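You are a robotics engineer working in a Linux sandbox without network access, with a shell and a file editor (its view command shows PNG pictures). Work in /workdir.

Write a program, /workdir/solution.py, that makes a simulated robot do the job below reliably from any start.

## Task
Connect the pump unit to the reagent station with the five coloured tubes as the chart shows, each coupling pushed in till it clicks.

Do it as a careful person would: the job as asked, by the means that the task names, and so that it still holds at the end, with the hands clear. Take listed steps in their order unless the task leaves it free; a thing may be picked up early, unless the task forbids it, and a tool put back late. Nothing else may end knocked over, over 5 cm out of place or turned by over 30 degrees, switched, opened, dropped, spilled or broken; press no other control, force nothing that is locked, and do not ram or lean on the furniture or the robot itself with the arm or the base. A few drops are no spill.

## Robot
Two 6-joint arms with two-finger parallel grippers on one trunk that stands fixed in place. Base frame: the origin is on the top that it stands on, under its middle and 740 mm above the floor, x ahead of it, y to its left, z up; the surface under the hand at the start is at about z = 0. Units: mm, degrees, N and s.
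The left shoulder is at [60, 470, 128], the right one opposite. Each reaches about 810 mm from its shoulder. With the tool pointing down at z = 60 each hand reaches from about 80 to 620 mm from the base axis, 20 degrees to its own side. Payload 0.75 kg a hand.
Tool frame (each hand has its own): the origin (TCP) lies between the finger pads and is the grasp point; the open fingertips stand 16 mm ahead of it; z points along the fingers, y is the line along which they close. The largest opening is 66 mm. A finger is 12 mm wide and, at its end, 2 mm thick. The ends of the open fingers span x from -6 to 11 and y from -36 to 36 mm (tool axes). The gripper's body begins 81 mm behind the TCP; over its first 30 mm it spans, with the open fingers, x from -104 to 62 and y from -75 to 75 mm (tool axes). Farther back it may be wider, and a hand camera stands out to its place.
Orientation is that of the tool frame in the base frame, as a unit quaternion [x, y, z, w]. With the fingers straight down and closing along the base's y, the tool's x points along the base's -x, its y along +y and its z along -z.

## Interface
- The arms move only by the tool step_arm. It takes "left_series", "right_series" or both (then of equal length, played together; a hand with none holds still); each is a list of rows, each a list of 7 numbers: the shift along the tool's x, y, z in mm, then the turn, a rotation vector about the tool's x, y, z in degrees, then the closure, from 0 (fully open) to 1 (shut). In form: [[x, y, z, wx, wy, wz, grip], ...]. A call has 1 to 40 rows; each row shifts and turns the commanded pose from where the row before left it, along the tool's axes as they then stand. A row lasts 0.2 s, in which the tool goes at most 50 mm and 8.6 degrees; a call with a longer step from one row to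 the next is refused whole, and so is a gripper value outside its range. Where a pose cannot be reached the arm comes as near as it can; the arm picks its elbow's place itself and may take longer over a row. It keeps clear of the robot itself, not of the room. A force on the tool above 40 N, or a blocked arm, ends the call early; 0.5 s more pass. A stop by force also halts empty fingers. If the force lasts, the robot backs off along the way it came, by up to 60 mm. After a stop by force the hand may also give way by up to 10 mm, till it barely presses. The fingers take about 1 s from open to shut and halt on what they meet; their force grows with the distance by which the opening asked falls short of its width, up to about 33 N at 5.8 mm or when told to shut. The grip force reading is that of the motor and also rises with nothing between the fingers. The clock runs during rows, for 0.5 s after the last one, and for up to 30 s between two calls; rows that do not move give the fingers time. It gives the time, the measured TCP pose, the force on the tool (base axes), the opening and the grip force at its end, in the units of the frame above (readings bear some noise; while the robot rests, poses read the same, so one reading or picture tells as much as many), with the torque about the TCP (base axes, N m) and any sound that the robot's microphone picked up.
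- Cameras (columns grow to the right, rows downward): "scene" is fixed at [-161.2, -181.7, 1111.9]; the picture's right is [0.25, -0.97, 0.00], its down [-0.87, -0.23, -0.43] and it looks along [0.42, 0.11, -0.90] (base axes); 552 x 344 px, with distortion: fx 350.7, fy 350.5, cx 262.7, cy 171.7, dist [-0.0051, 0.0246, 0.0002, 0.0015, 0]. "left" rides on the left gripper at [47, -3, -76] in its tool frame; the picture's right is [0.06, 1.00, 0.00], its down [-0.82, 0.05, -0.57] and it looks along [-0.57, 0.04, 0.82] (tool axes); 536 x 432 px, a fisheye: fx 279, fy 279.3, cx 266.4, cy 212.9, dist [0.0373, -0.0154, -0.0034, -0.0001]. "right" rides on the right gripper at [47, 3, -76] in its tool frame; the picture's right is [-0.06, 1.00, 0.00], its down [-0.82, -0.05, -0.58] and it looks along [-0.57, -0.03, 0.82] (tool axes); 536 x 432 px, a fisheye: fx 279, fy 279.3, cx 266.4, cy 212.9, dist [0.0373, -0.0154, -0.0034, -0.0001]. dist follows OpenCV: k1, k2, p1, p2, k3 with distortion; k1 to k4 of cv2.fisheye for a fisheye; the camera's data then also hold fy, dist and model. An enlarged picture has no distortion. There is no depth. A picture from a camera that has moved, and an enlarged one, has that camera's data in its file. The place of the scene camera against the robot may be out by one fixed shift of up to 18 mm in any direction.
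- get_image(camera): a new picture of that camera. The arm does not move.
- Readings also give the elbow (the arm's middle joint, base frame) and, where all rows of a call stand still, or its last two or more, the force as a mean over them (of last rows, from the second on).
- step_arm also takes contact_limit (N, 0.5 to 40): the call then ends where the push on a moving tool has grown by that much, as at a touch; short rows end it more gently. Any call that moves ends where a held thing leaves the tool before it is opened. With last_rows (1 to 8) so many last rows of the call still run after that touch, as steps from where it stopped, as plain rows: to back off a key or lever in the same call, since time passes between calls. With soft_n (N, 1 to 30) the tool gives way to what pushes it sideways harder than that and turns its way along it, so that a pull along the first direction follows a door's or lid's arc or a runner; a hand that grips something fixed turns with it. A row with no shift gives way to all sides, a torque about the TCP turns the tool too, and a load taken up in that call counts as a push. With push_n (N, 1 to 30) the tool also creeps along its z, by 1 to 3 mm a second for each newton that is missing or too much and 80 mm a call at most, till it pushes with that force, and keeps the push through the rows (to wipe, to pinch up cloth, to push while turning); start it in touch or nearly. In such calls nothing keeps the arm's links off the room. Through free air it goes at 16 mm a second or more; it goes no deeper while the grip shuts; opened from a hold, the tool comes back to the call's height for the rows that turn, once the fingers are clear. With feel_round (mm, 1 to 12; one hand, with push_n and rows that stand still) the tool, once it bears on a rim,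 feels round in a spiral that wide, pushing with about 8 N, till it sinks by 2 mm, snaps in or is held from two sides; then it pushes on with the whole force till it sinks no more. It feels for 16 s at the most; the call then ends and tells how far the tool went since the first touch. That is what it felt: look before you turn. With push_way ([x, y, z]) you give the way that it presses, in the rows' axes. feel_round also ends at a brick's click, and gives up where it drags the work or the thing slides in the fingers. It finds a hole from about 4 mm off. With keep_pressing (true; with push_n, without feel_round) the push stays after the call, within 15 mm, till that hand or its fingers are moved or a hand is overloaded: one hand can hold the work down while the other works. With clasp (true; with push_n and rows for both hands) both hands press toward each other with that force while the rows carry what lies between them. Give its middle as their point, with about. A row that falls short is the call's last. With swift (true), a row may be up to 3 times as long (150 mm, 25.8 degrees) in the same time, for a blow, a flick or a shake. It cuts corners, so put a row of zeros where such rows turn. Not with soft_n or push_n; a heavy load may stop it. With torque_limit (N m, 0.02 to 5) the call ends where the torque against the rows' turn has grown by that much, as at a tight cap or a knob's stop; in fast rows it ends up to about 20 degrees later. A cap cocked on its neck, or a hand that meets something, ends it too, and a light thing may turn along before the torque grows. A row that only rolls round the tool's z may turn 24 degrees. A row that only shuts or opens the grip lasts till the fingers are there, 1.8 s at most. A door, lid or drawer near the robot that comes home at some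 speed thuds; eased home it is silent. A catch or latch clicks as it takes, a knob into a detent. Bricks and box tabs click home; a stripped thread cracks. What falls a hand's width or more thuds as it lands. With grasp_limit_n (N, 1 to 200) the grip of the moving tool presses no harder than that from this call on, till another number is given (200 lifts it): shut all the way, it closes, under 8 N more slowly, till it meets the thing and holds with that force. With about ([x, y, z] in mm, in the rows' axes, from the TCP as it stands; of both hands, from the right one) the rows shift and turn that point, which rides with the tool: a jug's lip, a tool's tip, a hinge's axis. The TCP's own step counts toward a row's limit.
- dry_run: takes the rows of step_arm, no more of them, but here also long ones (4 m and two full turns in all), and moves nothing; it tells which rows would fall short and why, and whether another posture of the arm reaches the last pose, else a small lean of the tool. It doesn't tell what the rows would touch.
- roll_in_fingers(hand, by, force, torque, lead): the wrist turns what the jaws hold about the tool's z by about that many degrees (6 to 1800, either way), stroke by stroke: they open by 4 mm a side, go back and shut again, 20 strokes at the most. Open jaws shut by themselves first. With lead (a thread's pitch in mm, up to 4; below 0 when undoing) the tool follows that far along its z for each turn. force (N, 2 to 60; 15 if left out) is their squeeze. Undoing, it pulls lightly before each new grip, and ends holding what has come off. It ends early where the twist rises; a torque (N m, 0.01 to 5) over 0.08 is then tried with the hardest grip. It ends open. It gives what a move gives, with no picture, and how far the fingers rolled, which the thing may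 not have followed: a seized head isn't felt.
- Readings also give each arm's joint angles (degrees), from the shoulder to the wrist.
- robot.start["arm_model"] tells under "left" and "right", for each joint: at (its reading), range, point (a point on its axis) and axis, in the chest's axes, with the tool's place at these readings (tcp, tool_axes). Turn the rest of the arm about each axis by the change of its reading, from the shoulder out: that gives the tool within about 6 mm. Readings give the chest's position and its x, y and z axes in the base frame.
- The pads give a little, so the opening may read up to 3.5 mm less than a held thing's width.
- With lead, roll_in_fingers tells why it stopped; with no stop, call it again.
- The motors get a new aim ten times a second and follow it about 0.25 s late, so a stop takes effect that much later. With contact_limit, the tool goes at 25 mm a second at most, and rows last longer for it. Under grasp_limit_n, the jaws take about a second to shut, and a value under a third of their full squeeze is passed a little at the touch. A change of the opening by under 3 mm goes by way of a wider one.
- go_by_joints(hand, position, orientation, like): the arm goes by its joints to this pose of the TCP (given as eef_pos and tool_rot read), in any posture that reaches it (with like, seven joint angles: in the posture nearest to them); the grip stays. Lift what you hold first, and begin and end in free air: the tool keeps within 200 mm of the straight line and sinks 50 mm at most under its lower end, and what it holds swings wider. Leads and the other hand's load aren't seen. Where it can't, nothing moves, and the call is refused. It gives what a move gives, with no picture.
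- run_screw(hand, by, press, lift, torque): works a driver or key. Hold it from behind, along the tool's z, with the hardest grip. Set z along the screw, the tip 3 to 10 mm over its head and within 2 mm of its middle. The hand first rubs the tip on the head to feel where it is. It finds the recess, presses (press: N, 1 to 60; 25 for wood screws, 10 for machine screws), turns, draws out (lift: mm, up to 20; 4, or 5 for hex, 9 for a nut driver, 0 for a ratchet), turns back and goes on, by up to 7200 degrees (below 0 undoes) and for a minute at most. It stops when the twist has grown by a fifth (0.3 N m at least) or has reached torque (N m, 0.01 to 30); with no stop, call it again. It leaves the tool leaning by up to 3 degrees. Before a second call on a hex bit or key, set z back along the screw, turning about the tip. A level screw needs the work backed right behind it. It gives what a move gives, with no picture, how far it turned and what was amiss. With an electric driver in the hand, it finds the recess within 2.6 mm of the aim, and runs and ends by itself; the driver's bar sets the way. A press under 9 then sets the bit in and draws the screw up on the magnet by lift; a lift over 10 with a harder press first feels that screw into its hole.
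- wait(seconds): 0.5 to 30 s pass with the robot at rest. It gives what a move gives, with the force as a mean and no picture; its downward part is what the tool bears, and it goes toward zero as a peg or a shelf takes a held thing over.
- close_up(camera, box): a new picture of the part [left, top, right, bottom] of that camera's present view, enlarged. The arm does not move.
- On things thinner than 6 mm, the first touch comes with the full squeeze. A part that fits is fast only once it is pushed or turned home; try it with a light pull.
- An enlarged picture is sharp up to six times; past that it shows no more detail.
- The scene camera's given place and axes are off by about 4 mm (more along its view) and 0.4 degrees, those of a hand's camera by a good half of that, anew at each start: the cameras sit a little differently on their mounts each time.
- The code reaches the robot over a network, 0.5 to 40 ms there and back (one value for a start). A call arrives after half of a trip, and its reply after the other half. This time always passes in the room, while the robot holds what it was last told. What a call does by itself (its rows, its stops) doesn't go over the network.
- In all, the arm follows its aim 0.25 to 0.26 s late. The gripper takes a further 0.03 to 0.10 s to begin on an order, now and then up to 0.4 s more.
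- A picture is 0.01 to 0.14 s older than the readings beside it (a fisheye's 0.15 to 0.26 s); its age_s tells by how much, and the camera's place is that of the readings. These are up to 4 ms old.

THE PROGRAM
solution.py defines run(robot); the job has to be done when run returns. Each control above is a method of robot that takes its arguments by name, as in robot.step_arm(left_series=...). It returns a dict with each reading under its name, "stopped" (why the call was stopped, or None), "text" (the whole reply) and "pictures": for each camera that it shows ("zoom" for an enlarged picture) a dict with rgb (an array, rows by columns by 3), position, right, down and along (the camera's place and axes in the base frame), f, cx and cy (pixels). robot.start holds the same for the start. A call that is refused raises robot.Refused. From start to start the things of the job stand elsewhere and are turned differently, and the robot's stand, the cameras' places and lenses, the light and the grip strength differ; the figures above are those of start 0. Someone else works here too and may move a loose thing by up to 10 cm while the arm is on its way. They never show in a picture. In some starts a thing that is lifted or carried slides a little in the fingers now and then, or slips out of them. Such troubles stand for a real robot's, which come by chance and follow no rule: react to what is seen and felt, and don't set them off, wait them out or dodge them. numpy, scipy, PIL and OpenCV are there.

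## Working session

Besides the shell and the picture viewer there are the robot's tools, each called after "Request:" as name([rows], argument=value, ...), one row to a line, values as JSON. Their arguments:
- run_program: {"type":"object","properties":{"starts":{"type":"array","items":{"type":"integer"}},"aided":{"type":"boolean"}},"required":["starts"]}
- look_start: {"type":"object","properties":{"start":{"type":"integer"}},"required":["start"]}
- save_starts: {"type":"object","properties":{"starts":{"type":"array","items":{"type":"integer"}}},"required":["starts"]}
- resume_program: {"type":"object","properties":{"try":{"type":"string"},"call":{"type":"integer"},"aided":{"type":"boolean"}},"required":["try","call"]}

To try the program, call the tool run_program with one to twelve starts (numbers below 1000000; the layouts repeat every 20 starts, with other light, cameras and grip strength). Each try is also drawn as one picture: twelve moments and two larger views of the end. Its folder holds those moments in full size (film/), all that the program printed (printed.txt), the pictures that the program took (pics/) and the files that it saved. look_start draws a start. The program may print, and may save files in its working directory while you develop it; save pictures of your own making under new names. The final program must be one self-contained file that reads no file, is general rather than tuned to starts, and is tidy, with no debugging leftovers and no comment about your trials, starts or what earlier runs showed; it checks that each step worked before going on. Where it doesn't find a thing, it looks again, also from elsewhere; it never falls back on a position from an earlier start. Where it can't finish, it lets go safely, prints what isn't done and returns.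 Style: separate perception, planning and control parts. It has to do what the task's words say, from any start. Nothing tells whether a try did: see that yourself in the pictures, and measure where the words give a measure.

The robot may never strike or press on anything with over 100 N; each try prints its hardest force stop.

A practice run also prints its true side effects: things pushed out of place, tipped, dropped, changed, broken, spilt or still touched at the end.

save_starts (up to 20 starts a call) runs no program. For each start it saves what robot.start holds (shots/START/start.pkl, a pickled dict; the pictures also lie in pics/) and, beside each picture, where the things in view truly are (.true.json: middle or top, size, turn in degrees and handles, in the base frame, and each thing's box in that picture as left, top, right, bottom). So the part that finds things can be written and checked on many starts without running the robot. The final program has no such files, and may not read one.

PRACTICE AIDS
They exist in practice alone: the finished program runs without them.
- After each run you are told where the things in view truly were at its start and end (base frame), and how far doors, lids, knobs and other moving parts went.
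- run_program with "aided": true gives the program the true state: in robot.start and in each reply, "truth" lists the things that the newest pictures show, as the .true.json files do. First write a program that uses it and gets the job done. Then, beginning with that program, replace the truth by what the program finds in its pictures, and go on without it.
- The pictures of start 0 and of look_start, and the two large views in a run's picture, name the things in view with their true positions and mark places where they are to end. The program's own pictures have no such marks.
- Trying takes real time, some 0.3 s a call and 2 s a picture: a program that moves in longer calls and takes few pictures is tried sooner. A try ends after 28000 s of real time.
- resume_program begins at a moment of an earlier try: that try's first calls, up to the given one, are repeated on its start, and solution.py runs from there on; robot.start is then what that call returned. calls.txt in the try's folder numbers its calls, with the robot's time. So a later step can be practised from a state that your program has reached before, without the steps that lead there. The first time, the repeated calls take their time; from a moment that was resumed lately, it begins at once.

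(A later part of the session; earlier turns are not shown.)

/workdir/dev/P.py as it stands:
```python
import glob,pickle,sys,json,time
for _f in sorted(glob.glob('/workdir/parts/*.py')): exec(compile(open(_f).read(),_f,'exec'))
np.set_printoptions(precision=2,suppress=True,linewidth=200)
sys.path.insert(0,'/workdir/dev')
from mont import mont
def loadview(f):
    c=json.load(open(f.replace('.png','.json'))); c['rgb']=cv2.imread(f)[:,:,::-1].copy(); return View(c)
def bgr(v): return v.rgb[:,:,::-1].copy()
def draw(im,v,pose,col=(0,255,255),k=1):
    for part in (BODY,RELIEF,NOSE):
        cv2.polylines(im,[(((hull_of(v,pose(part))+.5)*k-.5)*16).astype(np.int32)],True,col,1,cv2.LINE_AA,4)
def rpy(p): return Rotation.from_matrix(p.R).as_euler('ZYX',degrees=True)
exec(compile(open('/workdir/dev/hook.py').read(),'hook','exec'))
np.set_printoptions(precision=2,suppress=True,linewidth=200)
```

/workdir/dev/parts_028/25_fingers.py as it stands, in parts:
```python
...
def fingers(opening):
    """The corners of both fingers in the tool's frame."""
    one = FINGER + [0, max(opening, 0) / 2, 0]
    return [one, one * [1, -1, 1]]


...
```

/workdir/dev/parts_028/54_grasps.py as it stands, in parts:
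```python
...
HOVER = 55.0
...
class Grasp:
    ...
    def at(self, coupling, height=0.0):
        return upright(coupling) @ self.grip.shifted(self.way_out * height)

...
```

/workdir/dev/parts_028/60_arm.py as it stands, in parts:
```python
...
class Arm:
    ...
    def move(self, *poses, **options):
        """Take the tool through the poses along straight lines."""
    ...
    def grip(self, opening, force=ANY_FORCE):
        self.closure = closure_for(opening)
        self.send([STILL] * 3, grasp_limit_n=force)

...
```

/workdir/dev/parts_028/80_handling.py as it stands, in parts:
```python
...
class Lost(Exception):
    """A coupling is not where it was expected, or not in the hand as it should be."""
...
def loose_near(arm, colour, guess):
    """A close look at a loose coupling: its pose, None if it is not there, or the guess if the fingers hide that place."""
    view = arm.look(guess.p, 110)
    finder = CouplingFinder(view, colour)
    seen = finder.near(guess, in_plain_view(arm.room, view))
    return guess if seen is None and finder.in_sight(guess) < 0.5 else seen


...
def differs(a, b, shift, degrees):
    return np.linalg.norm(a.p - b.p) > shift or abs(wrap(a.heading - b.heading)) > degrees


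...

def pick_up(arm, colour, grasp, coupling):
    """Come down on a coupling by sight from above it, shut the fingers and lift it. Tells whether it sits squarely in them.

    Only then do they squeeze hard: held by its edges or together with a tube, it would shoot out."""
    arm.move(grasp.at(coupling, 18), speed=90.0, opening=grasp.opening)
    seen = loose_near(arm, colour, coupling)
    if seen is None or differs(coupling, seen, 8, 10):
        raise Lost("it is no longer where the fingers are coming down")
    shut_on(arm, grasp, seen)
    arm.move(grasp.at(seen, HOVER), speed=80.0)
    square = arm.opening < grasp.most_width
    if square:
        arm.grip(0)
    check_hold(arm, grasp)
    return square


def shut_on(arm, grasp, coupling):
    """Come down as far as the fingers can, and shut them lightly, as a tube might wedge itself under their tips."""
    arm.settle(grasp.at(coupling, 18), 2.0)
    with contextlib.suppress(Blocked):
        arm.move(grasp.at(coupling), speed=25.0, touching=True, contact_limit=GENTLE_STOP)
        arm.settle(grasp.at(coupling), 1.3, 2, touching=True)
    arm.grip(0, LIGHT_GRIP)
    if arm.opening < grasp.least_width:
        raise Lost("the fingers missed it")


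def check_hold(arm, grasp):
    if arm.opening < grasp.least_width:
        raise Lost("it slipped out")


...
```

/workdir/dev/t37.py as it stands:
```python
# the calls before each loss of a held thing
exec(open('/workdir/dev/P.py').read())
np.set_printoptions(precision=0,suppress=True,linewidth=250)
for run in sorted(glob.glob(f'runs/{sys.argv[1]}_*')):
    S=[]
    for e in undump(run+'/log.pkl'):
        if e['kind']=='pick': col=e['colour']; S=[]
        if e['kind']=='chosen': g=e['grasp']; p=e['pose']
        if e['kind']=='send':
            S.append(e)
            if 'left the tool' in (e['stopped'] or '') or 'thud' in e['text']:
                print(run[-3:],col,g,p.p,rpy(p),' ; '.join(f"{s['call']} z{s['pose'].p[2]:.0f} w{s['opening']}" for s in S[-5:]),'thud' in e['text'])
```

```bash
cd /workdir; cat parts/90_job.py
```

```text
# ---------------------------------------------------------------- the job

ATTEMPTS = 6


class End:
    """One end of a tube: its port, the arm that works it, and where its coupling was last seen."""

    def __init__(self, colour, arm, port, pose):
        self.colour, self.arm, self.port, self.pose = colour, arm, port, pose
        self.other = None
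        self.plugged = False
        self.may_hang = False
        self.was_missed = False
        self.failures = 0
        self.shifts = 0
        self.failed_grasps = []
        self.empty_places = []

    def __str__(self):
        return f"the {self.colour} coupling for the {UNIT_OF[self.arm.name]}"

    @property
    def anchor(self):
        return self.other.port.p if self.other.plugged else None

    def may_lie_at(self, pose):
        """Whether a coupling of this colour at the pose is another one than that of the tube's other end."""
        return self.other.plugged or self.other.pose is None or np.linalg.norm(pose.p - self.other.pose.p) > 40

    def was_sought_at(self, pose):
        return any(np.linalg.norm(pose.p - place) < 20 for place in self.empty_places)


def assign(ends, poses):
    """Give the open ends of one tube, left before right, the poses found for its couplings, the surest of which come first."""
    if len(ends) == 1 or len(poses) > 1:
        for end, pose in zip(ends, sorted(poses[:len(ends)], key=lambda pose: -pose.p[1])):
            end.pose = pose
    elif poses:
        ends[int(poses[0].p[1] < 0)].pose = poses[0]


class Job:
    def __init__(self, robot):
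        self.room = Room()
        self.arms = [Arm(robot, name, self.room) for name in UNIT_OF]
        self.overhead = Overhead(robot)
        self.units = {}
        self.ends = []

    def prepare(self):
        calibration, faces = survey(self.arms, self.overhead, self.room)
        self.units = calibration.units
        chart = study_chart(self.arms, self.units, faces)
        for colour in COLOURS:
            pair = [End(colour, arm, self.units[name] @ Pose(None, port_place(chart[name][colour])),
                        calibration.couplings.get((colour, arm.side > 0))) for arm, name in zip(self.arms, UNIT_OF.values())]
            pair[0].other, pair[1].other = pair[1], pair[0]
            self.ends += pair

    def open_ends(self):
        return [end for end in self.ends if not end.plugged]

    def others(self, end):
        return [other.pose for other in self.open_ends() if other is not end and other.pose is not None]

    def look_from_above(self):
        """Find the loose couplings anew with the scene camera; both arms are parked."""
        views = self.overhead.tiles()
        for colour in COLOURS:
            ends = [end for end in self.open_ends() if end.colour == colour]
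            fits = distinct(fit for view in views if ends
                            for fit in CouplingFinder(view, colour).find(in_plain_view(self.room, view), DISTANT_SPREAD))
            assign(ends, [fit.pose for fit in fits if not any(end.was_sought_at(fit.pose) for end in ends)])

    def grasp_for(self, end, pose):
        return choose_grasp(end.arm, pose, end.port, self.others(end), end.failed_grasps, end.shifts >= 2)

    def next_end(self):
        """Couplings close to the units go first, since plugged-in tubes would be in the way of grasping them.

        One that has not been seen is sought before that. Those that are hemmed in by others, or that have given trouble, wait."""
        def delay(end):
            if end.pose is None:
                return 300.0 * end.was_missed
            grasp, _ = self.grasp_for(end, end.pose)
            if grasp is None:
                return 600.0
            return min(box.distance(end.pose.p) for box in self.room.units) + 25 * grasp.crowding(end.pose, self.others(end))

        waiting = [end for end in self.open_ends() if end.failures < ATTEMPTS]
        return min(waiting, key=lambda end: delay(end) + 40 * end.failures, default=None)

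    def seek(self, end):
        end.pose = search(end.arm, end.colour, end.port.p[0], end.may_lie_at)
        end.was_missed = end.may_hang = end.pose is None
        if end.was_missed:
            raise Lost("it was not found")

    def take_up(self, end):
        """Pick a coupling up from the table. Gives the grasp, and whether it can be plugged in from that."""
        end.pose, grasp, direct = hover_over(end.arm, end.colour, end.pose, functools.partial(self.grasp_for, end))
        end.failed_grasps.append(grasp)
        square = pick_up(end.arm, end.colour, grasp, end.pose)
        if square or not direct:
            end.failed_grasps.clear()
        return grasp, direct and square

    def connect(self, end, hanging):
        """Plug one end in; if it cannot be held well for that where it lies, first move it to a better place."""
        arm = end.arm
        for k in range(3):
            grasp, direct = (draw_from_port(arm, end.port), True) if hanging and k == 0 else self.take_up(end)
            end.may_hang = direct
            if direct and plug_in(arm, end.colour, grasp, end.port, end.anchor):
                end.plugged = True
                self.room.add_plug(end.port)
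                release(arm, end.port)
                return
            self.shift(end, grasp)
            end.may_hang = False
        raise Lost("three grasps have not got it into its port")

    def shift(self, end, grasp):
        """Lay the held coupling down where it can be grasped well: by turns near by and in front of its port."""
        arm = end.arm
        check_hold(arm, grasp)
        spot = choose_spot(arm, grasp, arm.pose @ grasp.grip.inv(), end.port, self.others(end), end.anchor, end.shifts % 2)
        end.shifts += 1
        put_down(arm, grasp, spot, end.anchor)
        end.pose = spot

    def work_on(self, end):
        try:
            hanging, end.may_hang = end.may_hang and self.shows_in_port(end), False
            if hanging or end.pose is not None:
                self.connect(end, hanging)
            else:
                self.seek(end)
            park(end.arm)
        except (Lost, Blocked) as trouble:
            print(f"Trouble with {end}: {trouble}")
            end.failures += 1
            if isinstance(trouble, Unseen):
                end.empty_places.append(end.pose.p)
                end.pose = None
            retire(end.arm)

    def shows_in_port(self, end):
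        """Whether the scene camera, or else a closer look from the hand, shows the coupling in its port."""
        view = self.overhead.look(end.port([(x, y, 0) for x in (-110, 70) for y in (-90, 90)]))
        if is_in_port(view, end.colour, end.port):
            return True
        seen = look_at_port(end.arm, end.colour, end.port)
        retire(end.arm)
        return seen

    def inspect(self):
        """Look at all plugged-in ends; those that have come out are open again. Tells whether all were in place."""
        out = [end for end in self.ends if end.plugged and not self.shows_in_port(end)]
        for end in out:
            print(f"Trouble with {end}: it is no longer in its port")
            end.plugged, end.may_hang, end.pose = False, False, None
            end.failures += 1
            self.room.remove_plug(end.port)
        return not out

    def step(self):
        """Do the next piece of work. Tells whether there was any."""
        end = self.next_end()
        if end:
            self.work_on(end)
        elif self.inspect():
            return False
        if self.open_ends():
            self.look_from_above()
        return True
```

```bash
cd /workdir; cat parts/60_arm.py parts/54_grasps.py
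```

```text
# ---------------------------------------------------------------- control: one arm

FULL_OPENING = 66.0
ANY_FORCE = 200.0
# For each joint, in degrees: a fixed part, and a part for each metre of the lever that the arm's weight has on it.
SAG = np.array([[0.0, 0.25, 0.07, 0.0, 0.0, 0.0], [0.0, -3.0, -2.4, -9.3, -6.6, 0.0]])
DEAD_BAND = np.array([[0.25, 0.07, 0.29, 0.08, 0.04, 0.26], [0.0, 1.35, 0.6, 2.0, 2.0, 0.0]])
STIFFNESS = np.array([1400.0, 3500.0, 3200.0, 900.0, 1400.0, 170.0])
ROW_TIME = 0.2
STILL = np.zeros(6)


class Arm:
    """One arm. Its joint angles q and its pose are true ones: the readings with the joints' offsets added."""

    def __init__(self, robot, name, room):
        self.robot, self.name, self.room = robot, name, room
        self.side = 1 if name == "left" else -1
        self.chain = Chain(robot.start["arm_model"][name], np.array(robot.start["chest position"]))
        self.offsets = np.zeros(6)
        self.trim = np.zeros(6)
        self.closure = 0.0
        self.clicks = 0
        self.take(robot.start)
        self.command, self.adrift = self.read, True
        self.lens = View(robot.start["pictures"][name])
        self.camera = self.given_camera = self.read.inv() @ self.lens.pose

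    def take(self, reply):
        self.read = Pose(Rotation.from_quat(reply[self.name + "_tool_rot"]).as_matrix(), reply[self.name + "_eef_pos"])
        angles = np.array(reply[self.name + "_joint angles"])[Chain.JOINTS]
        rounded = self.chain.forward(angles).p
        self.angles = angles + np.degrees(np.linalg.pinv(self.chain.slopes(angles, rounded).T) @ (self.read.p - rounded))
        self.opening = reply[self.name + "_width"]

    @property
    def q(self):
        return self.angles + self.offsets

    @property
    def pose(self):
        return self.chain.forward(self.q)

    def synchronise(self):
        """Make the commanded pose a known one, which it is not after a move that was stopped or fell short."""
        with contextlib.suppress(self.robot.Refused):
            reply = self.robot.go_by_joints(hand=self.name, position=self.read.p.tolist(), like=np.insert(self.angles, 2, 0).tolist(),
                                            orientation=Rotation.from_matrix(self.read.R).as_quat().tolist())
            self.command, self.adrift = self.read, False
            self.take(reply)

    def send(self, rows, **limits):
        series = [[*map(float, row), self.closure] for row in rows]
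        reply = self.robot.step_arm(**{self.name + "_series": series}, **limits)
        self.take(reply)
        self.clicks += clicked(reply)
        for row in rows:
            self.command = self.command.nudged(row)
        if reply["stopped"] or "out of reach" in reply["text"]:
            self.command, self.adrift = self.read, True
        if reply["stopped"]:
            raise Blocked(reply["stopped"])

    def drag(self, angles):
        """By how much each joint hangs behind its command under the arm's weight, and how far friction adds to that."""
        tool, points, axes = self.chain.links(angles)
        levers = -np.cross(axes, 0.75 * points[4] + 0.25 * tool.p - points)[:, 2] / 1000
        return SAG[0] + SAG[1] * levers + self.trim, DEAD_BAND[0] + DEAD_BAND[1] * np.abs(levers)

    def follow(self, path, speed=200.0, opening=None, touching=False, **limits):
        """Take the joints along a path, each commanded ahead by what its friction and load hold it back.

        What is still missing at the end goes into the next move, unless the tool may be touching something."""
        if self.adrift:
            self.synchronise()
        if opening is not None:
            self.closure = closure_for(opening)
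        path = np.array(path) - self.offsets
        poses = [self.chain.forward(q) for q in path]
        steps = np.array([a.step_to(b) for a, b in zip(poses, poses[1:])])
        shifts, turns = np.linalg.norm(steps.reshape(-1, 2, 3), axis=2).T
        clock = np.r_[0, np.cumsum(np.maximum(shifts / (ROW_TIME * speed), turns / 7) + 1e-6)]
        ticks = np.linspace(0, clock[-1], int(np.ceil(clock[-1])) + 1)
        stops = np.column_stack([np.interp(ticks, clock, joint) for joint in path.T])
        commands, lead = [self.command], self.lead()
        for before, stop in zip(stops, stops[1:]):
            sag, band = self.drag(stop)
            lead = np.where(np.abs(stop - before) > 0.08, np.sign(stop - before) * band, np.clip(lead, -0.7 * band, 0.7 * band))
            commands.append(self.chain.forward(stop + lead + sag))
        rows = [row for a, b in zip(commands, commands[1:]) for row in split(a, b)] + [STILL]
        for k in range(0, len(rows), 40):
            self.send(rows[k:k + 40], **limits)
        if not touching and not self.adrift:
            self.trim = np.clip(self.trim + 0.3 * (path[-1] - self.angles), -0.6, 0.6)

    def lead(self):
        commanded = self.chain.inverse(self.command, self.angles)
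        return np.zeros(6) if commanded is None else commanded - self.angles - self.drag(self.angles)[0]

    def press(self, q, point, force):
        """Command the joints as far beyond q as makes the soft arm exert this force (N) at a point of the tool."""
        beyond = self.chain.slopes(q, point) @ force / STIFFNESS
        angles = q - self.offsets
        self.send(split(self.command, self.chain.forward(angles + self.drag(angles)[0] + beyond)) + [STILL])

    def move(self, *poses, **options):
        """Take the tool through the poses along straight lines."""
        path = [self.q]
        for pose in poses:
            line = straight(self.chain, path[-1], pose)
            if line is None:
                raise Blocked(f"the {self.name} arm does not reach {pose.p.round()}")
            path += line[1:]
        self.follow(path, **options)

    def travel(self, pose, heights=(85, 330), load=np.zeros((0, 3)), anchor=None, **options):
        """Take the tool to a pose by a way that is clear of the room."""
        if not self.has_room_at(pose, options.get("opening", self.opening), -3.0):
            raise Blocked(f"the {self.name} arm does not reach {pose.p.round()}")
        hand = np.vstack([hand_points(self.opening), load])
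        self.follow(route(self.room, self.chain, self.q, postures(self.chain, pose), hand, heights, anchor), **options)

    def has_room_at(self, pose, opening, margin):
        q = postures(self.chain, pose)
        return q is not None and self.room.clearance(self.chain, q, hand_points(opening)) >= margin

    def withdraw(self, shifts, speed=100.0):
        """Move by the first of the shifts that leaves the arm room, or else by the one that leaves it the most."""
        hand = hand_points(self.opening)
        ways = [way for way in (straight(self.chain, self.q, self.pose.shifted(shift)) for shift in shifts) if way]
        if not ways:
            raise Blocked(f"the {self.name} arm cannot draw back")
        self.follow(max(ways, key=lambda way: min(2.0, self.room.clearance(self.chain, way[-1], hand))), speed)

    def settle(self, pose, within, tries=3, touching=False):
        """Work the tool closer to the pose than one move gets it."""
        for _ in range(tries):
            if np.linalg.norm(self.pose.p - pose.p) < within:
                break
            self.move(pose, speed=50.0, touching=touching)

    def grip(self, opening, force=ANY_FORCE):
        self.closure = closure_for(opening)
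        self.send([STILL] * 3, grasp_limit_n=force)

    def look(self, at=None, margin=0):
        """A picture from the hand's camera; if points are given, enlarged to them with a margin in pixels."""
        if at is None:
            view = View(self.robot.get_image(camera=self.name)["pictures"][self.name])
        else:
            box = self.lens.box_round(self.lens.project(np.reshape(at, (-1, 3)), self.pose @ self.camera), margin)
            view = View(self.robot.close_up(camera=self.name, box=box)["pictures"]["zoom"])
        view.angles, view.tool, view.opening = self.angles, self.pose, self.opening
        view.in_lens = Pose() if at is None else Pose((self.read @ self.given_camera).R.T @ view.pose.R)
        view.pose = self.pose @ self.camera @ view.in_lens
        return view


def closure_for(opening):
    return max(0.0, 1 - opening / FULL_OPENING)


def clicked(reply):
    return any(line.startswith("heard") and ("snap" in line or "click" in line) for line in reply["text"].splitlines())


def split(start, end):
    """Rows from one commanded pose to another, as many as the limits of a row call for."""
    step = start.step_to(end)
    count = int(max(1, np.ceil(np.linalg.norm(step[:3]) / 49), np.ceil(np.linalg.norm(step[3:]) / 8.5)))
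    stops = [start.nudged(step * k / count) for k in range(count + 1)]
    return [a.step_to(b) for a, b in zip(stops, stops[1:])]
# ---------------------------------------------------------------- planning: grasps

HOVER = 55.0
BEST_PITCH = 38
LEAST_PLUG_PITCH = 30
ON_BODY, ON_RELIEF = -1.0, -21.0
SHIFT_COST = 25.0
LEAST_MOVE = 35.0
EASY_SPIN = 155.0
COUPLING_LOW, COUPLING_HIGH = (RELIEF_END, -8, -8), (NOSE_TIP, 8, 8)


def upright(coupling):
    """The coupling's pose without any roll about its axis, and with its slope kept within bounds."""
    slope = np.clip(np.degrees(np.arcsin(coupling.R[2, 0])), -15, 15)
    return Pose(turn("z", coupling.heading) @ turn("y", -slope), coupling.p)


class Grasp:
    """A way to hold a coupling by the sides of its body or, where there is no room for that, of its strain relief.

    The fingers lean toward the nose by pitch and round the coupling's axis by roll; a flipped hand has its camera
    over the nose. Only a hand that leans well toward the nose fits in front of a port."""

    def __init__(self, pitch, roll, flipped, opening, along=ON_BODY):
        self.pitch, self.roll, self.flipped, self.opening, self.along = pitch, roll, flipped, opening, along
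        self.can_plug = pitch >= LEAST_PLUG_PITCH and not flipped and along == ON_BODY
        self.least_width, self.most_width = (12.0, 17.5) if along == ON_BODY else (3.0, 10.5)
        self.hand = hand_points(opening)
        self.way_out = turn("x", roll) @ UP
        R = hand_pose((0, 0, 0), 0, pitch, roll).R @ turn("z", 180 * flipped)
        grip = Pose(R, np.array([along, 0, -0.5]) - R @ FINGERTIP)
        self.rise = max(0.0, 1 - BODY_HALF[2] - grip(self.hand)[:, 2].min())
        self.grip = grip.shifted(UP * self.rise)
        self.cost = (0.2 * abs(roll) + 0.1 * abs(pitch - BEST_PITCH) + 2 * flipped - 0.1 * opening + self.rise
                     + SHIFT_COST * (not self.can_plug) + 10 * (along == ON_RELIEF))

    def at(self, coupling, height=0.0):
        return upright(coupling) @ self.grip.shifted(self.way_out * height)

    def is_like(self, other):
        return (self.flipped, self.along) == (other.flipped, other.along) and abs(self.roll - other.roll) < 15

    def crowding(self, coupling, others):
        return crowding(self.at(coupling)(self.hand), others, 4.0)

    def held(self):
        """The coupling's pose in the tool's frame once the pads have squared it up."""
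        return Grasp(self.pitch, 0, self.flipped, self.opening).grip.inv()


def all_grasps():
    rolls = (0, 10, -10, 20, -20, 30, -30, 38, -38)
    ways = [*itertools.product((38, 30, 15, 0, -15), rolls, (False, True), [25]),
            *itertools.product((30, 15, 0), rolls, (False, True), (20, 15), [ON_RELIEF])]
    return sorted((grasp for grasp in itertools.starmap(Grasp, ways) if grasp.rise < 3), key=lambda grasp: grasp.cost)


GRASPS = all_grasps()


def approach(arm, grasp, coupling, margin):
    """The joint angles at the grasp, if the arm can come down to it with this clearance; else None."""
    if arm.room.distance(grasp.at(coupling)(grasp.hand)).min() < margin:
        return None
    above = postures(arm.chain, grasp.at(coupling, HOVER))
    way = above is not None and straight(arm.chain, above, grasp.at(coupling))
    return way[-1] if way and all(arm.room.clearance(arm.chain, q, grasp.hand) >= margin for q in way) else None


def turns_short_way(arm, q, grasp, coupling, port):
    """Whether the wrist can turn a coupling to its port without winding the tube round the hand."""
    there = postures(arm.chain, port @ Pose(None, (-50, 0, 0)) @ grasp.held().inv())
    if there is None:
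        return False
    turned = arm.side * ((there[5] - q[5]) - (there[0] - q[0]))
    return abs(turned - wrap(port.heading - coupling.heading)) < 150


def crowding(points, others, margin):
    """How far the points reach into this margin round the other couplings."""
    return sum(max(0.0, margin - Box(other, COUPLING_LOW, COUPLING_HIGH).distance(points).min()) for other in others)


def choose_grasp(arm, coupling, port, others, failed, may_wind):
    """The best grasp of a coupling (None if there is none), and whether it can be plugged in from that grasp.

    Grasps count as worse if they are like the failed ones, if their pads would meet the body's edges and not its
    sides, or if they leave the wrist no room to turn the coupling toward its port."""
    best, least = (None, False), np.inf
    spin = arm.side * np.clip(wrap(port.heading - coupling.heading), -100, 100)
    for grasp in GRASPS:
        askew = abs((roll_of(coupling) - grasp.roll + 45) % 90 - 45) * (grasp.along == ON_BODY)
        cost = grasp.cost + 0.3 * max(0.0, askew - 12) + 0.3 * max(0.0, askew - 25) + 6 * sum(map(grasp.is_like, failed))
        q = approach(arm, grasp, coupling, -1.0) if cost < least else None
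        if q is not None:
            direct = grasp.can_plug and (may_wind or turns_short_way(arm, q, grasp, coupling, port))
            tight = max(0.0, 7 - arm.room.clearance(arm.chain, q, grasp.hand))
            cost += 0.7 * tight**2 + 3 * grasp.crowding(coupling, others)
            if not direct:
                cost += SHIFT_COST * grasp.can_plug + 0.1 * max(0.0, abs(q[5] + spin) - EASY_SPIN)
            if cost < least:
                best, least = (grasp, direct), cost
    return best


def can_plug_from(arm, coupling, port):
    """Whether the easiest grasp has plenty of room at a coupling, and can take it from there to its port."""
    q = approach(arm, GRASPS[0], coupling, 15.0)
    return q is not None and abs(q[5]) < EASY_SPIN and turns_short_way(arm, q, GRASPS[0], coupling, port)


def choose_spot(arm, grasp, coupling, port, others, anchor, share):
    """A place to which this grasp can take a coupling and where it can be grasped for plugging in; else the one below it.

    It is sought round the point that lies this share of the way to the front of the port. The coupling is only
    turned toward its port, and it must still do if its tube swings it back half of the way."""
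    middle = coupling.p + share * (port((-100, 0, 0)) - coupling.p)
    to_port = wrap(port.heading - coupling.heading)
    steps = np.arange(-180, 181, 20)
    swings = [np.sign(to_port) * swing for swing in (0, 20, 45, 70, 100, 130) if swing < abs(to_port) + 20]
    moves = sorted(itertools.product(steps, steps, swings), key=lambda m: np.hypot(*m[:2]) + abs(m[2] - share * to_port))
    for dx, dy, swing in moves:
        spot = level(middle[0] + dx, middle[1] + dy, BODY_HALF[2], coupling.heading + swing)
        if np.linalg.norm((spot.p - coupling.p)[:2]) < LEAST_MOVE or arm.room.distance(spot.p) < 80:
            continue
        if anchor is not None and np.linalg.norm(spot.p - anchor) > LEASH:
            continue
        if crowding(spot(box_points((-45, -18, 0), (35, 18, 1), 9)), others, 8.0):
            continue
        if all(can_plug_from(arm, spot @ Pose(turn("z", -back)), port) for back in {0, swing / 2}):
            down = approach(arm, grasp, spot, 8.0)
            if down is not None and abs(down[5] - arm.q[5]) < 150:
                return spot
    return level(*coupling.p[:2], BODY_HALF[2], coupling.heading)
```

```bash
cd /workdir; python3 dev/t37.py 028 | cut -c1-220 | head -80
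```

```text
143 black (30, 10, 0, 25, -1) [270. 206.   6.] [77. -2. -0.] 302 z24 w25.0 ; 303 z24 w25.0 ; 304 z24 w25.1 ; 305 z23 w15.6 ; 306 z79 w0.0 False
145 black (30, 20, 0, 25, -1) [ 368. -424.    4.] [-85.  -3.  -0.] 174 z23 w25.3 ; 175 z23 w25.2 ; 176 z23 w25.4 ; 177 z23 w19.3 ; 178 z37 w10.4 False
145 blue (38, 0, 0, 25, -1) [ 309. -221.    9.] [-89.   0.  -0.] 191 z44 w25.3 ; 193 z42 w25.5 ; 194 z41 w25.5 ; 195 z31 w25.6 ; 196 z30 w26.5 False
147 red (15, 20, 0, 15, -21) [ 344. -269.    7.] [-80.  -1.   1.] 45 z28 w16.6 ; 46 z28 w16.4 ; 47 z28 w16.1 ; 48 z28 w10.7 ; 49 z41 w0.0 False
147 yellow (38, 0, 0, 25, -1) [ 229. -272.   10.] [-50.  -1.   0.] 425 z78 w24.9 ; 427 z41 w24.9 ; 429 z23 w24.9 ; 430 z23 w15.2 ; 431 z79 w0.0 False
148 black (38, 0, 0, 25, -1) [ 155. -345.    4.] [-72.  -2.   1.] 292 z36 w24.9 ; 294 z37 w24.9 ; 295 z21 w24.9 ; 296 z21 w15.5 ; 297 z76 w0.3 False
151 green (38, 0, 0, 25, -1) [ 235. -385.    8.] [-77.  -1.   1.] 292 z78 w24.8 ; 294 z40 w24.8 ; 296 z22 w24.8 ; 297 z21 w15.4 ; 298 z78 w0.0 False
```

```bash
cd /workdir; for b in 020 021 022 023 024 025; do echo "== $b $(ls -d runs/${b}_* 2>/dev/null | wc -l)"; python3 dev/t37.py $b 2>/dev/null | cut -c1-200; done; python3 dev/story.py runs/028_start143 304-308 v | cut -c1-600
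```

```text
== 020 1
== 021 1
== 022 1
== 023 9
== 024 1
== 025 12
126 red (38, 0, 0, 34, -1) [273. 320.   9.] [67.  2. -0.] 57 z22 w33.6 ; 58 z24 w33.6 ; 59 z24 w14.9 ; 60 z78 w14.9 ; 61 z87 w0.0 False
127 black (15, 20, 0, 20, -21) [ 346. -370.    4.] [-66.  -2.  -0.] 252 z25 w21.3 ; 253 z25 w21.4 ; 254 z25 w21.4 ; 255 z25 w20.4 ; 256 z39 w0.0 False
 !306 stopped in row 5 (left hand): the held thing left the tool; the commanded pose i
```

```bash
cd /workdir; python3 - <<'E'
p='parts/80_handling.py'
s=open(p).read()
old=s[s.index('def pick_up('):s.index('def shut_on(')]
new='''def pick_up(arm, colour, grasp, coupling):
    """Come down on a coupling by sight from above it, grip it and lift it. Tells whether it sits squarely in the fingers."""
    arm.move(grasp.at(coupling, 18), speed=90.0, opening=grasp.opening)
    seen = loose_near(arm, colour, coupling)
    if seen is None or differs(coupling, seen, 8, 10):
        raise Lost("it is no longer where the fingers are coming down")
    shut_on(arm, grasp, seen)
    square = squeeze(arm, grasp)
    arm.move(grasp.at(seen, HOVER), speed=80.0)
    square = square or squeeze(arm, grasp)
    check_hold(arm, grasp)
    return square


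'''
s=s.replace(old,new)
s=s.replace('''def check_hold(arm, grasp):''','''def squeeze(arm, grasp):
    """Grip hard if the coupling sits squarely, and tell whether it does. Held by its edges or with a tube, it would shoot out."""
    square = arm.opening < grasp.most_width
    if square:
        arm.grip(0)
    return square


def check_hold(arm, grasp):''')
open(p,'w').write(s)
E
cat parts/00_head.py parts/10_geometry.py parts/15_kinematics.py parts/18_outlines.py
```

```text
"""Connect the pump unit to the reagent station with five coloured tubes, as the chart shows."""

import contextlib
import functools
import itertools

import cv2
import numpy as np
from scipy.optimize import least_squares
from scipy.spatial.transform import Rotation
# ---------------------------------------------------------------- geometry

UP = np.array([0.0, 0.0, 1.0])


def unit(v):
    return v / np.linalg.norm(v)


def turn(axis, degrees):
    return Rotation.from_euler(axis, degrees, degrees=True).as_matrix()


def wrap(degrees):
    return (degrees + 180.0) % 360.0 - 180.0


class Pose:
    """A rigid placement: rotation R and position p (mm)."""

    def __init__(self, R=None, p=(0, 0, 0)):
        self.R = np.eye(3) if R is None else np.asarray(R, float)
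        self.p = np.asarray(p, float)

    def __matmul__(self, other):
        return Pose(self.R @ other.R, self.R @ other.p + self.p)

    def __call__(self, points):
        return np.asarray(points, float) @ self.R.T + self.p

    def inv(self):
        return Pose(self.R.T, -self.R.T @ self.p)

    def shifted(self, by):
        """Moved along the outer frame's axes."""
        return Pose(self.R, self.p + by)

    def nudged(self, step):
        """Moved by a shift (mm) and a rotation vector (degrees) in its own axes."""
        return self @ Pose(Rotation.from_rotvec(step[3:6], degrees=True).as_matrix(), step[:3])

    def step_to(self, other):
        """The step with which nudged() gives the other pose."""
        rel = self.inv() @ other
        return np.r_[rel.p, Rotation.from_matrix(rel.R).as_rotvec(degrees=True)]

    @property
    def heading(self):
        return float(np.degrees(np.arctan2(self.R[1, 0], self.R[0, 0])))


def level(x, y, z, heading):
    return Pose(turn("z", heading), (x, y, z))


class View:
    """A picture with its camera. The camera's pose has x right, y down and z along the view."""

    def __init__(self, picture):
        self.rgb = picture["rgb"]
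        axes = np.column_stack([picture["right"], picture["down"], picture["along"]])
        self.pose = Pose(Rotation.from_matrix(axes).as_matrix(), picture["position"])
        self.focal = np.array([picture["f"], picture.get("fy", picture["f"])], float)
        self.centre = np.array([picture["cx"], picture["cy"]], float)
        self.fisheye = picture.get("model") == "fisheye"
        self.dist = np.asarray(picture.get("dist", np.zeros(5)), float)
        self.size = np.array(self.rgb.shape[1::-1])
        self.tool = None

    def paint(self):
        return Paint(self.rgb)

    def project(self, points, pose=None):
        """Pixels of points in the base frame; the camera stands at pose, if that is given."""
        pose = pose or self.pose
        local = (np.asarray(points, float) - pose.p) @ pose.R
        k = self.dist
        if self.fisheye:
            off = np.maximum(np.linalg.norm(local[..., :2], axis=-1, keepdims=True), 1e-9)
            a = np.arctan2(off, local[..., 2:])
            xy = local[..., :2] / off * a * (1 + k[0] * a**2 + k[1] * a**4 + k[2] * a**6 + k[3] * a**8)
        else:
            xy = local[..., :2] / np.maximum(local[..., 2:], 1e-3)
            if k.any():
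                x, y = xy[..., 0], xy[..., 1]
                rr = x * x + y * y
                gain = 1 + k[0] * rr + k[1] * rr**2 + k[4] * rr**3
                xy = np.stack([x * gain + 2 * k[2] * x * y + k[3] * (rr + 2 * x * x),
                               y * gain + 2 * k[3] * x * y + k[2] * (rr + 2 * y * y)], -1)
        return xy * self.focal + self.centre

    def rays(self, pixels):
        """Unit rays through the pixels, in the camera's own axes."""
        xy = ((np.asarray(pixels, float) - self.centre) / self.focal).reshape(-1, 1, 2)
        if len(xy) and self.dist.any():
            undistort = cv2.fisheye.undistortPoints if self.fisheye else cv2.undistortPoints
            xy = undistort(xy, np.eye(3), self.dist)
        rays = np.c_[xy.reshape(-1, 2), np.ones(len(xy))]
        return rays / np.linalg.norm(rays, axis=1, keepdims=True)

    def at_height(self, pixels, z):
        rays = self.rays(pixels) @ self.pose.R.T
        return self.pose.p + rays * ((z - self.pose.p[2]) / np.minimum(rays[:, 2:], -1e-6))

    def shows(self, pixels, margin=0):
        return np.all((pixels >= margin) & (pixels <= self.size - 1 - margin), axis=-1)

    def box_round(self, pixels, margin):
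        """Left, top, right and bottom of the part of the picture that holds these pixels."""
        first = np.clip(pixels.min(0) - margin, 0, self.size - 41)
        last = np.clip(pixels.max(0) + margin, first + 40, self.size - 1)
        return [int(v) for v in (*first, *last)]

    def scale_at(self, point):
        """Pixels per millimetre at the point's distance."""
        return self.focal[0] / np.linalg.norm(point - self.pose.p)


def sample(image, pixels):
    """The image's values at fractional pixels."""
    flat = np.asarray(pixels, np.float32).reshape(-1, pixels.shape[-2], 2)
    values = cv2.remap(image, flat, None, cv2.INTER_LINEAR, borderMode=cv2.BORDER_REPLICATE)
    return values.reshape(pixels.shape[:-1] + image.shape[2:])
class Chain:
    """One arm's kinematics, from the robot's own model of it."""

    JOINTS = [0, 1, 3, 4, 5, 6]

    def __init__(self, model, chest):
        self.at = np.array(model["at"])[self.JOINTS]
        self.limits = np.array(model["range"])[self.JOINTS]
        self.points = np.array(model["point"])[self.JOINTS] + chest
        self.axes = np.array([unit(np.array(model["axis"][k])) for k in self.JOINTS])
        self.skew = np.array([np.cross(np.eye(3), a) for a in self.axes])
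        self.tool = Pose(Rotation.from_matrix(np.array(model["tool_axes"]).T).as_matrix(), model["tcp"] + chest)

    def links(self, q):
        """The tool's pose, and each joint's point and axis."""
        R, p, points, axes = np.eye(3), np.zeros(3), [], []
        for point, axis, K, a in zip(self.points, self.axes, self.skew, np.radians(q - self.at)):
            points.append(R @ point + p)
            axes.append(R @ axis)
            R = R @ (np.eye(3) + np.sin(a) * K + (1 - np.cos(a)) * K @ K)
            p = points[-1] - R @ point
        return Pose(R, p) @ self.tool, np.array(points), np.array(axes)

    def forward(self, q):
        return self.links(q)[0]

    def slopes(self, q, point):
        """How a point that rides on the tool moves with each joint (mm a radian, a row for each joint)."""
        _, points, axes = self.links(q)
        return np.cross(axes, point - points)

    def allows(self, q, margin):
        return bool(np.all((q > self.limits[:, 0] + margin) & (q < self.limits[:, 1] - margin)))

    def inverse(self, pose, near):
        """The joint angles for a pose that follow on from the near ones, or None if it is out of reach."""
        q = np.array(near, float)
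        for _ in range(40):
            now, points, axes = self.links(q)
            error = np.r_[pose.p - now.p, 200 * cv2.Rodrigues(pose.R @ now.R.T)[0].ravel()]
            if np.abs(error).max() < 0.01:
                return q
            slopes = np.c_[np.cross(axes, now.p - points), 200 * axes].T
            step = np.degrees(np.linalg.solve(slopes.T @ slopes + np.eye(6), slopes.T @ error))
            q += step * min(1.0, 20 / np.abs(step).max())
        return None


def hand_pose(position, heading, pitch, roll=0.0):
    """The tool pointing down, leaned toward the heading by pitch and then about the heading by roll."""
    return Pose(turn("z", heading) @ turn("x", roll) @ turn("y", -pitch) @ np.diag([-1.0, 1.0, -1.0]), position)

# ---------------------------------------------------------------- perception: colours and outlines

COLOURS = ("green", "yellow", "blue", "black", "red")


class Paint:
    """A picture's colours, freed of the cast of its light.

    A field has two layers: one that tells a thing from its surroundings in light and shade alike, and one in
    proportion to the brightness, in which a blurred edge keeps its true place."""

    def __init__(self, rgb):
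        image = cv2.GaussianBlur(rgb.astype(np.float32), (0, 0), 0.7)
        few = image[::4, ::4].reshape(-1, 3)
        top = few.max(1)
        grey = few[(top > 70) & (top < 250) & (top - few.min(1) < 0.3 * top)]
        cast = np.median(grey / grey.mean(1, keepdims=True), axis=0) if len(grey) > 50 else np.float32(1)
        self.image = image / cast
        self.value = self.image.max(2)
        self.chroma = (self.value - self.image.min(2)) / (self.value + 20)

    def darkness(self):
        return np.dstack([-1.5 * np.log(self.value + 5), -self.value])

    def whiteness(self):
        least = self.image.min(2)
        return np.dstack([3 * np.log(least + 20), least])

    def tint(self, colour):
        """The field that is about 1 where the picture has the colour, and 0 or less elsewhere."""
        r, g, b = np.moveaxis(self.image, 2, 0)
        if colour == "black":
            ground = cv2.morphologyEx(cv2.blur(self.value, (9, 9)), cv2.MORPH_CLOSE, np.ones((151, 151), np.uint8))
            dark = np.log(0.9 * np.minimum(cv2.blur(ground, (61, 61)), 1.2 * np.percentile(self.value, 70)) / (self.value + 5))
            return np.dstack([dark / 0.7 - 3 * np.maximum(self.chroma - 0.2, 0), -self.value]).astype(np.float32)
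        lead, full = {"red": (r - np.maximum(1.25 * g, b), 0.5), "green": (g - np.maximum(r, b), 0.3),
                      "blue": (b - np.maximum(r, g), 0.4), "yellow": (np.minimum(r, 2 * g - 0.8 * r) - b, 0.5)}[colour]
        return np.dstack([np.clip(lead / (self.value + 20) / full, 0, 1.2), np.maximum(lead, 0)])


def hull_of(view, points):
    return cv2.convexHull(view.project(points).astype(np.float32))


def uncovered(pixels, hulls, margin):
    """Which pixels lie outside all the convex outlines, even when these are widened by the margin."""
    free = np.ones(len(pixels), bool)
    for hull in hulls:
        corners = hull.reshape(-1, 2)
        edges = np.roll(corners, -1, 0) - corners
        normals = np.c_[edges[:, 1], -edges[:, 0]] / np.maximum(np.linalg.norm(edges, axis=1, keepdims=True), 1e-9)
        free &= (pixels @ normals.T - (corners * normals).sum(1)).max(1) >= margin
    return free


def outline(view, pose, part, step):
    """Evenly spaced points of a convex part's outline (in its own frame) and their outward normals in the picture."""
    pixels = view.project(pose(part))
    ring = cv2.convexHull(pixels.astype(np.float32), returnPoints=False).ravel()
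    ring = np.r_[ring, ring[0]]
    edges = np.diff(pixels[ring], axis=0)
    lengths = np.maximum(np.linalg.norm(edges, axis=1), 1e-9)
    run = np.r_[0, np.cumsum(lengths)]
    at = np.arange(step / 2, run[-1], step)
    k = np.minimum(np.searchsorted(run, at) - 1, len(edges) - 1)
    share = ((at - run[k]) / lengths[k])[:, None]
    points = part[ring[k]] * (1 - share) + part[ring[k + 1]] * share
    return points, np.c_[edges[k, 1], -edges[k, 0]] / lengths[k, None]


def find_edges(field, pixels, normals, reach):
    """Where the field falls most steeply along each normal: the offset, and the height of that fall."""
    step = max(0.5, reach / 30)
    s = np.arange(-reach - 6 * step, reach + 6.5 * step, step)
    profile = sample(field, pixels[:, None] + s[None, :, None] * normals[:, None])
    fall, sharp = np.moveaxis(profile[:, :-6] + profile[:, 1:-5] - profile[:, 5:-1] - profile[:, 6:], 2, 0)
    s, rows = s[3:-3], np.arange(len(pixels))
    rough = np.argmax(fall * np.exp(-0.5 * (s / reach) ** 2), axis=1)
    k = np.argmax(np.where(np.abs(s - s[rough, None]) < 2.6, sharp, -np.inf)[:, 1:-1], axis=1) + 1
    before, peak, after = sharp[rows, k - 1], sharp[rows, k], sharp[rows, k + 1]
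    fine = np.clip(0.5 * (before - after) / np.minimum(before - 2 * peak + after, -1e-6), -1, 1)
    return s[k] + fine * step, fall[rows, rough] / 2


def contrast(field, pixels, normals, gap):
    """How much the field falls, on the whole, from a gap inside an outline to a gap outside it."""
    inner, outer = (sample(field, pixels + side * gap * normals)[..., 0] for side in (-1, 1))
    return np.clip(inner - outer, -0.5, 0.8).mean(-1)


class Fit:
    """A fitted pose, and for each part how many points of its outline show and how many of these lie on an edge."""

    def __init__(self, pose, shown, found):
        self.pose, self.shown, self.found = pose, np.array(shown), np.array(found)
        self.support = self.found / np.maximum(self.shown, 1)
        self.score = 0.0


def fit_outline(view, parts_at, start, spread, reaches, prior=None):
    """Pull a model's outline onto the picture's edges, looking as far for them as each of the reaches (mm) in turn.

    parts_at(pose) lists (field, points, normals) for each part; the field falls outward across its outline.
    spread tells how far the pose may lie from the prior (mm and degrees, in its own axes)."""
    pose, prior = start, prior or start
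    stiff = 1 / np.asarray(spread, float) ** 2
    for reach in reaches:
        parts = parts_at(pose)
        shown = [len(points) for _, points, _ in parts]
        if sum(shown) < 12:
            return Fit(pose, shown, [0] * len(parts))
        scale = view.scale_at(pose.p)
        found = [find_edges(field, view.project(pose(points)), normals, max(reach * scale, 2.0))
                 for field, points, normals in parts if len(points)]
        offset, height = (np.concatenate(column) for column in zip(*found))
        points, normals = (np.vstack([part[k] for part in parts]) for k in (1, 2))
        target = view.project(pose(points)) + offset[:, None] * normals
        clear = height > 0.12
        noise = max(0.12 * reach * scale, 0.7)

        def misses(at):
            return ((view.project(at(points)) - target) * normals).sum(1)

        for _ in range(4):
            miss = misses(pose)
            slopes = np.column_stack([(misses(pose.nudged(d)) - miss) / 0.05 for d in 0.05 * np.eye(6)])
            weight = clear / (noise**2 + miss**2)
            pose = pose.nudged(np.linalg.solve(slopes.T @ (slopes * weight[:, None]) + np.diag(stiff),
                                               stiff * pose.step_to(prior) - slopes.T @ (weight * miss)))
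    good = clear & (np.abs(misses(pose)) < max(0.4 * scale, 1.2))
    return Fit(pose, shown, [part.sum() for part in np.split(good, np.cumsum(shown)[:-1])])
```

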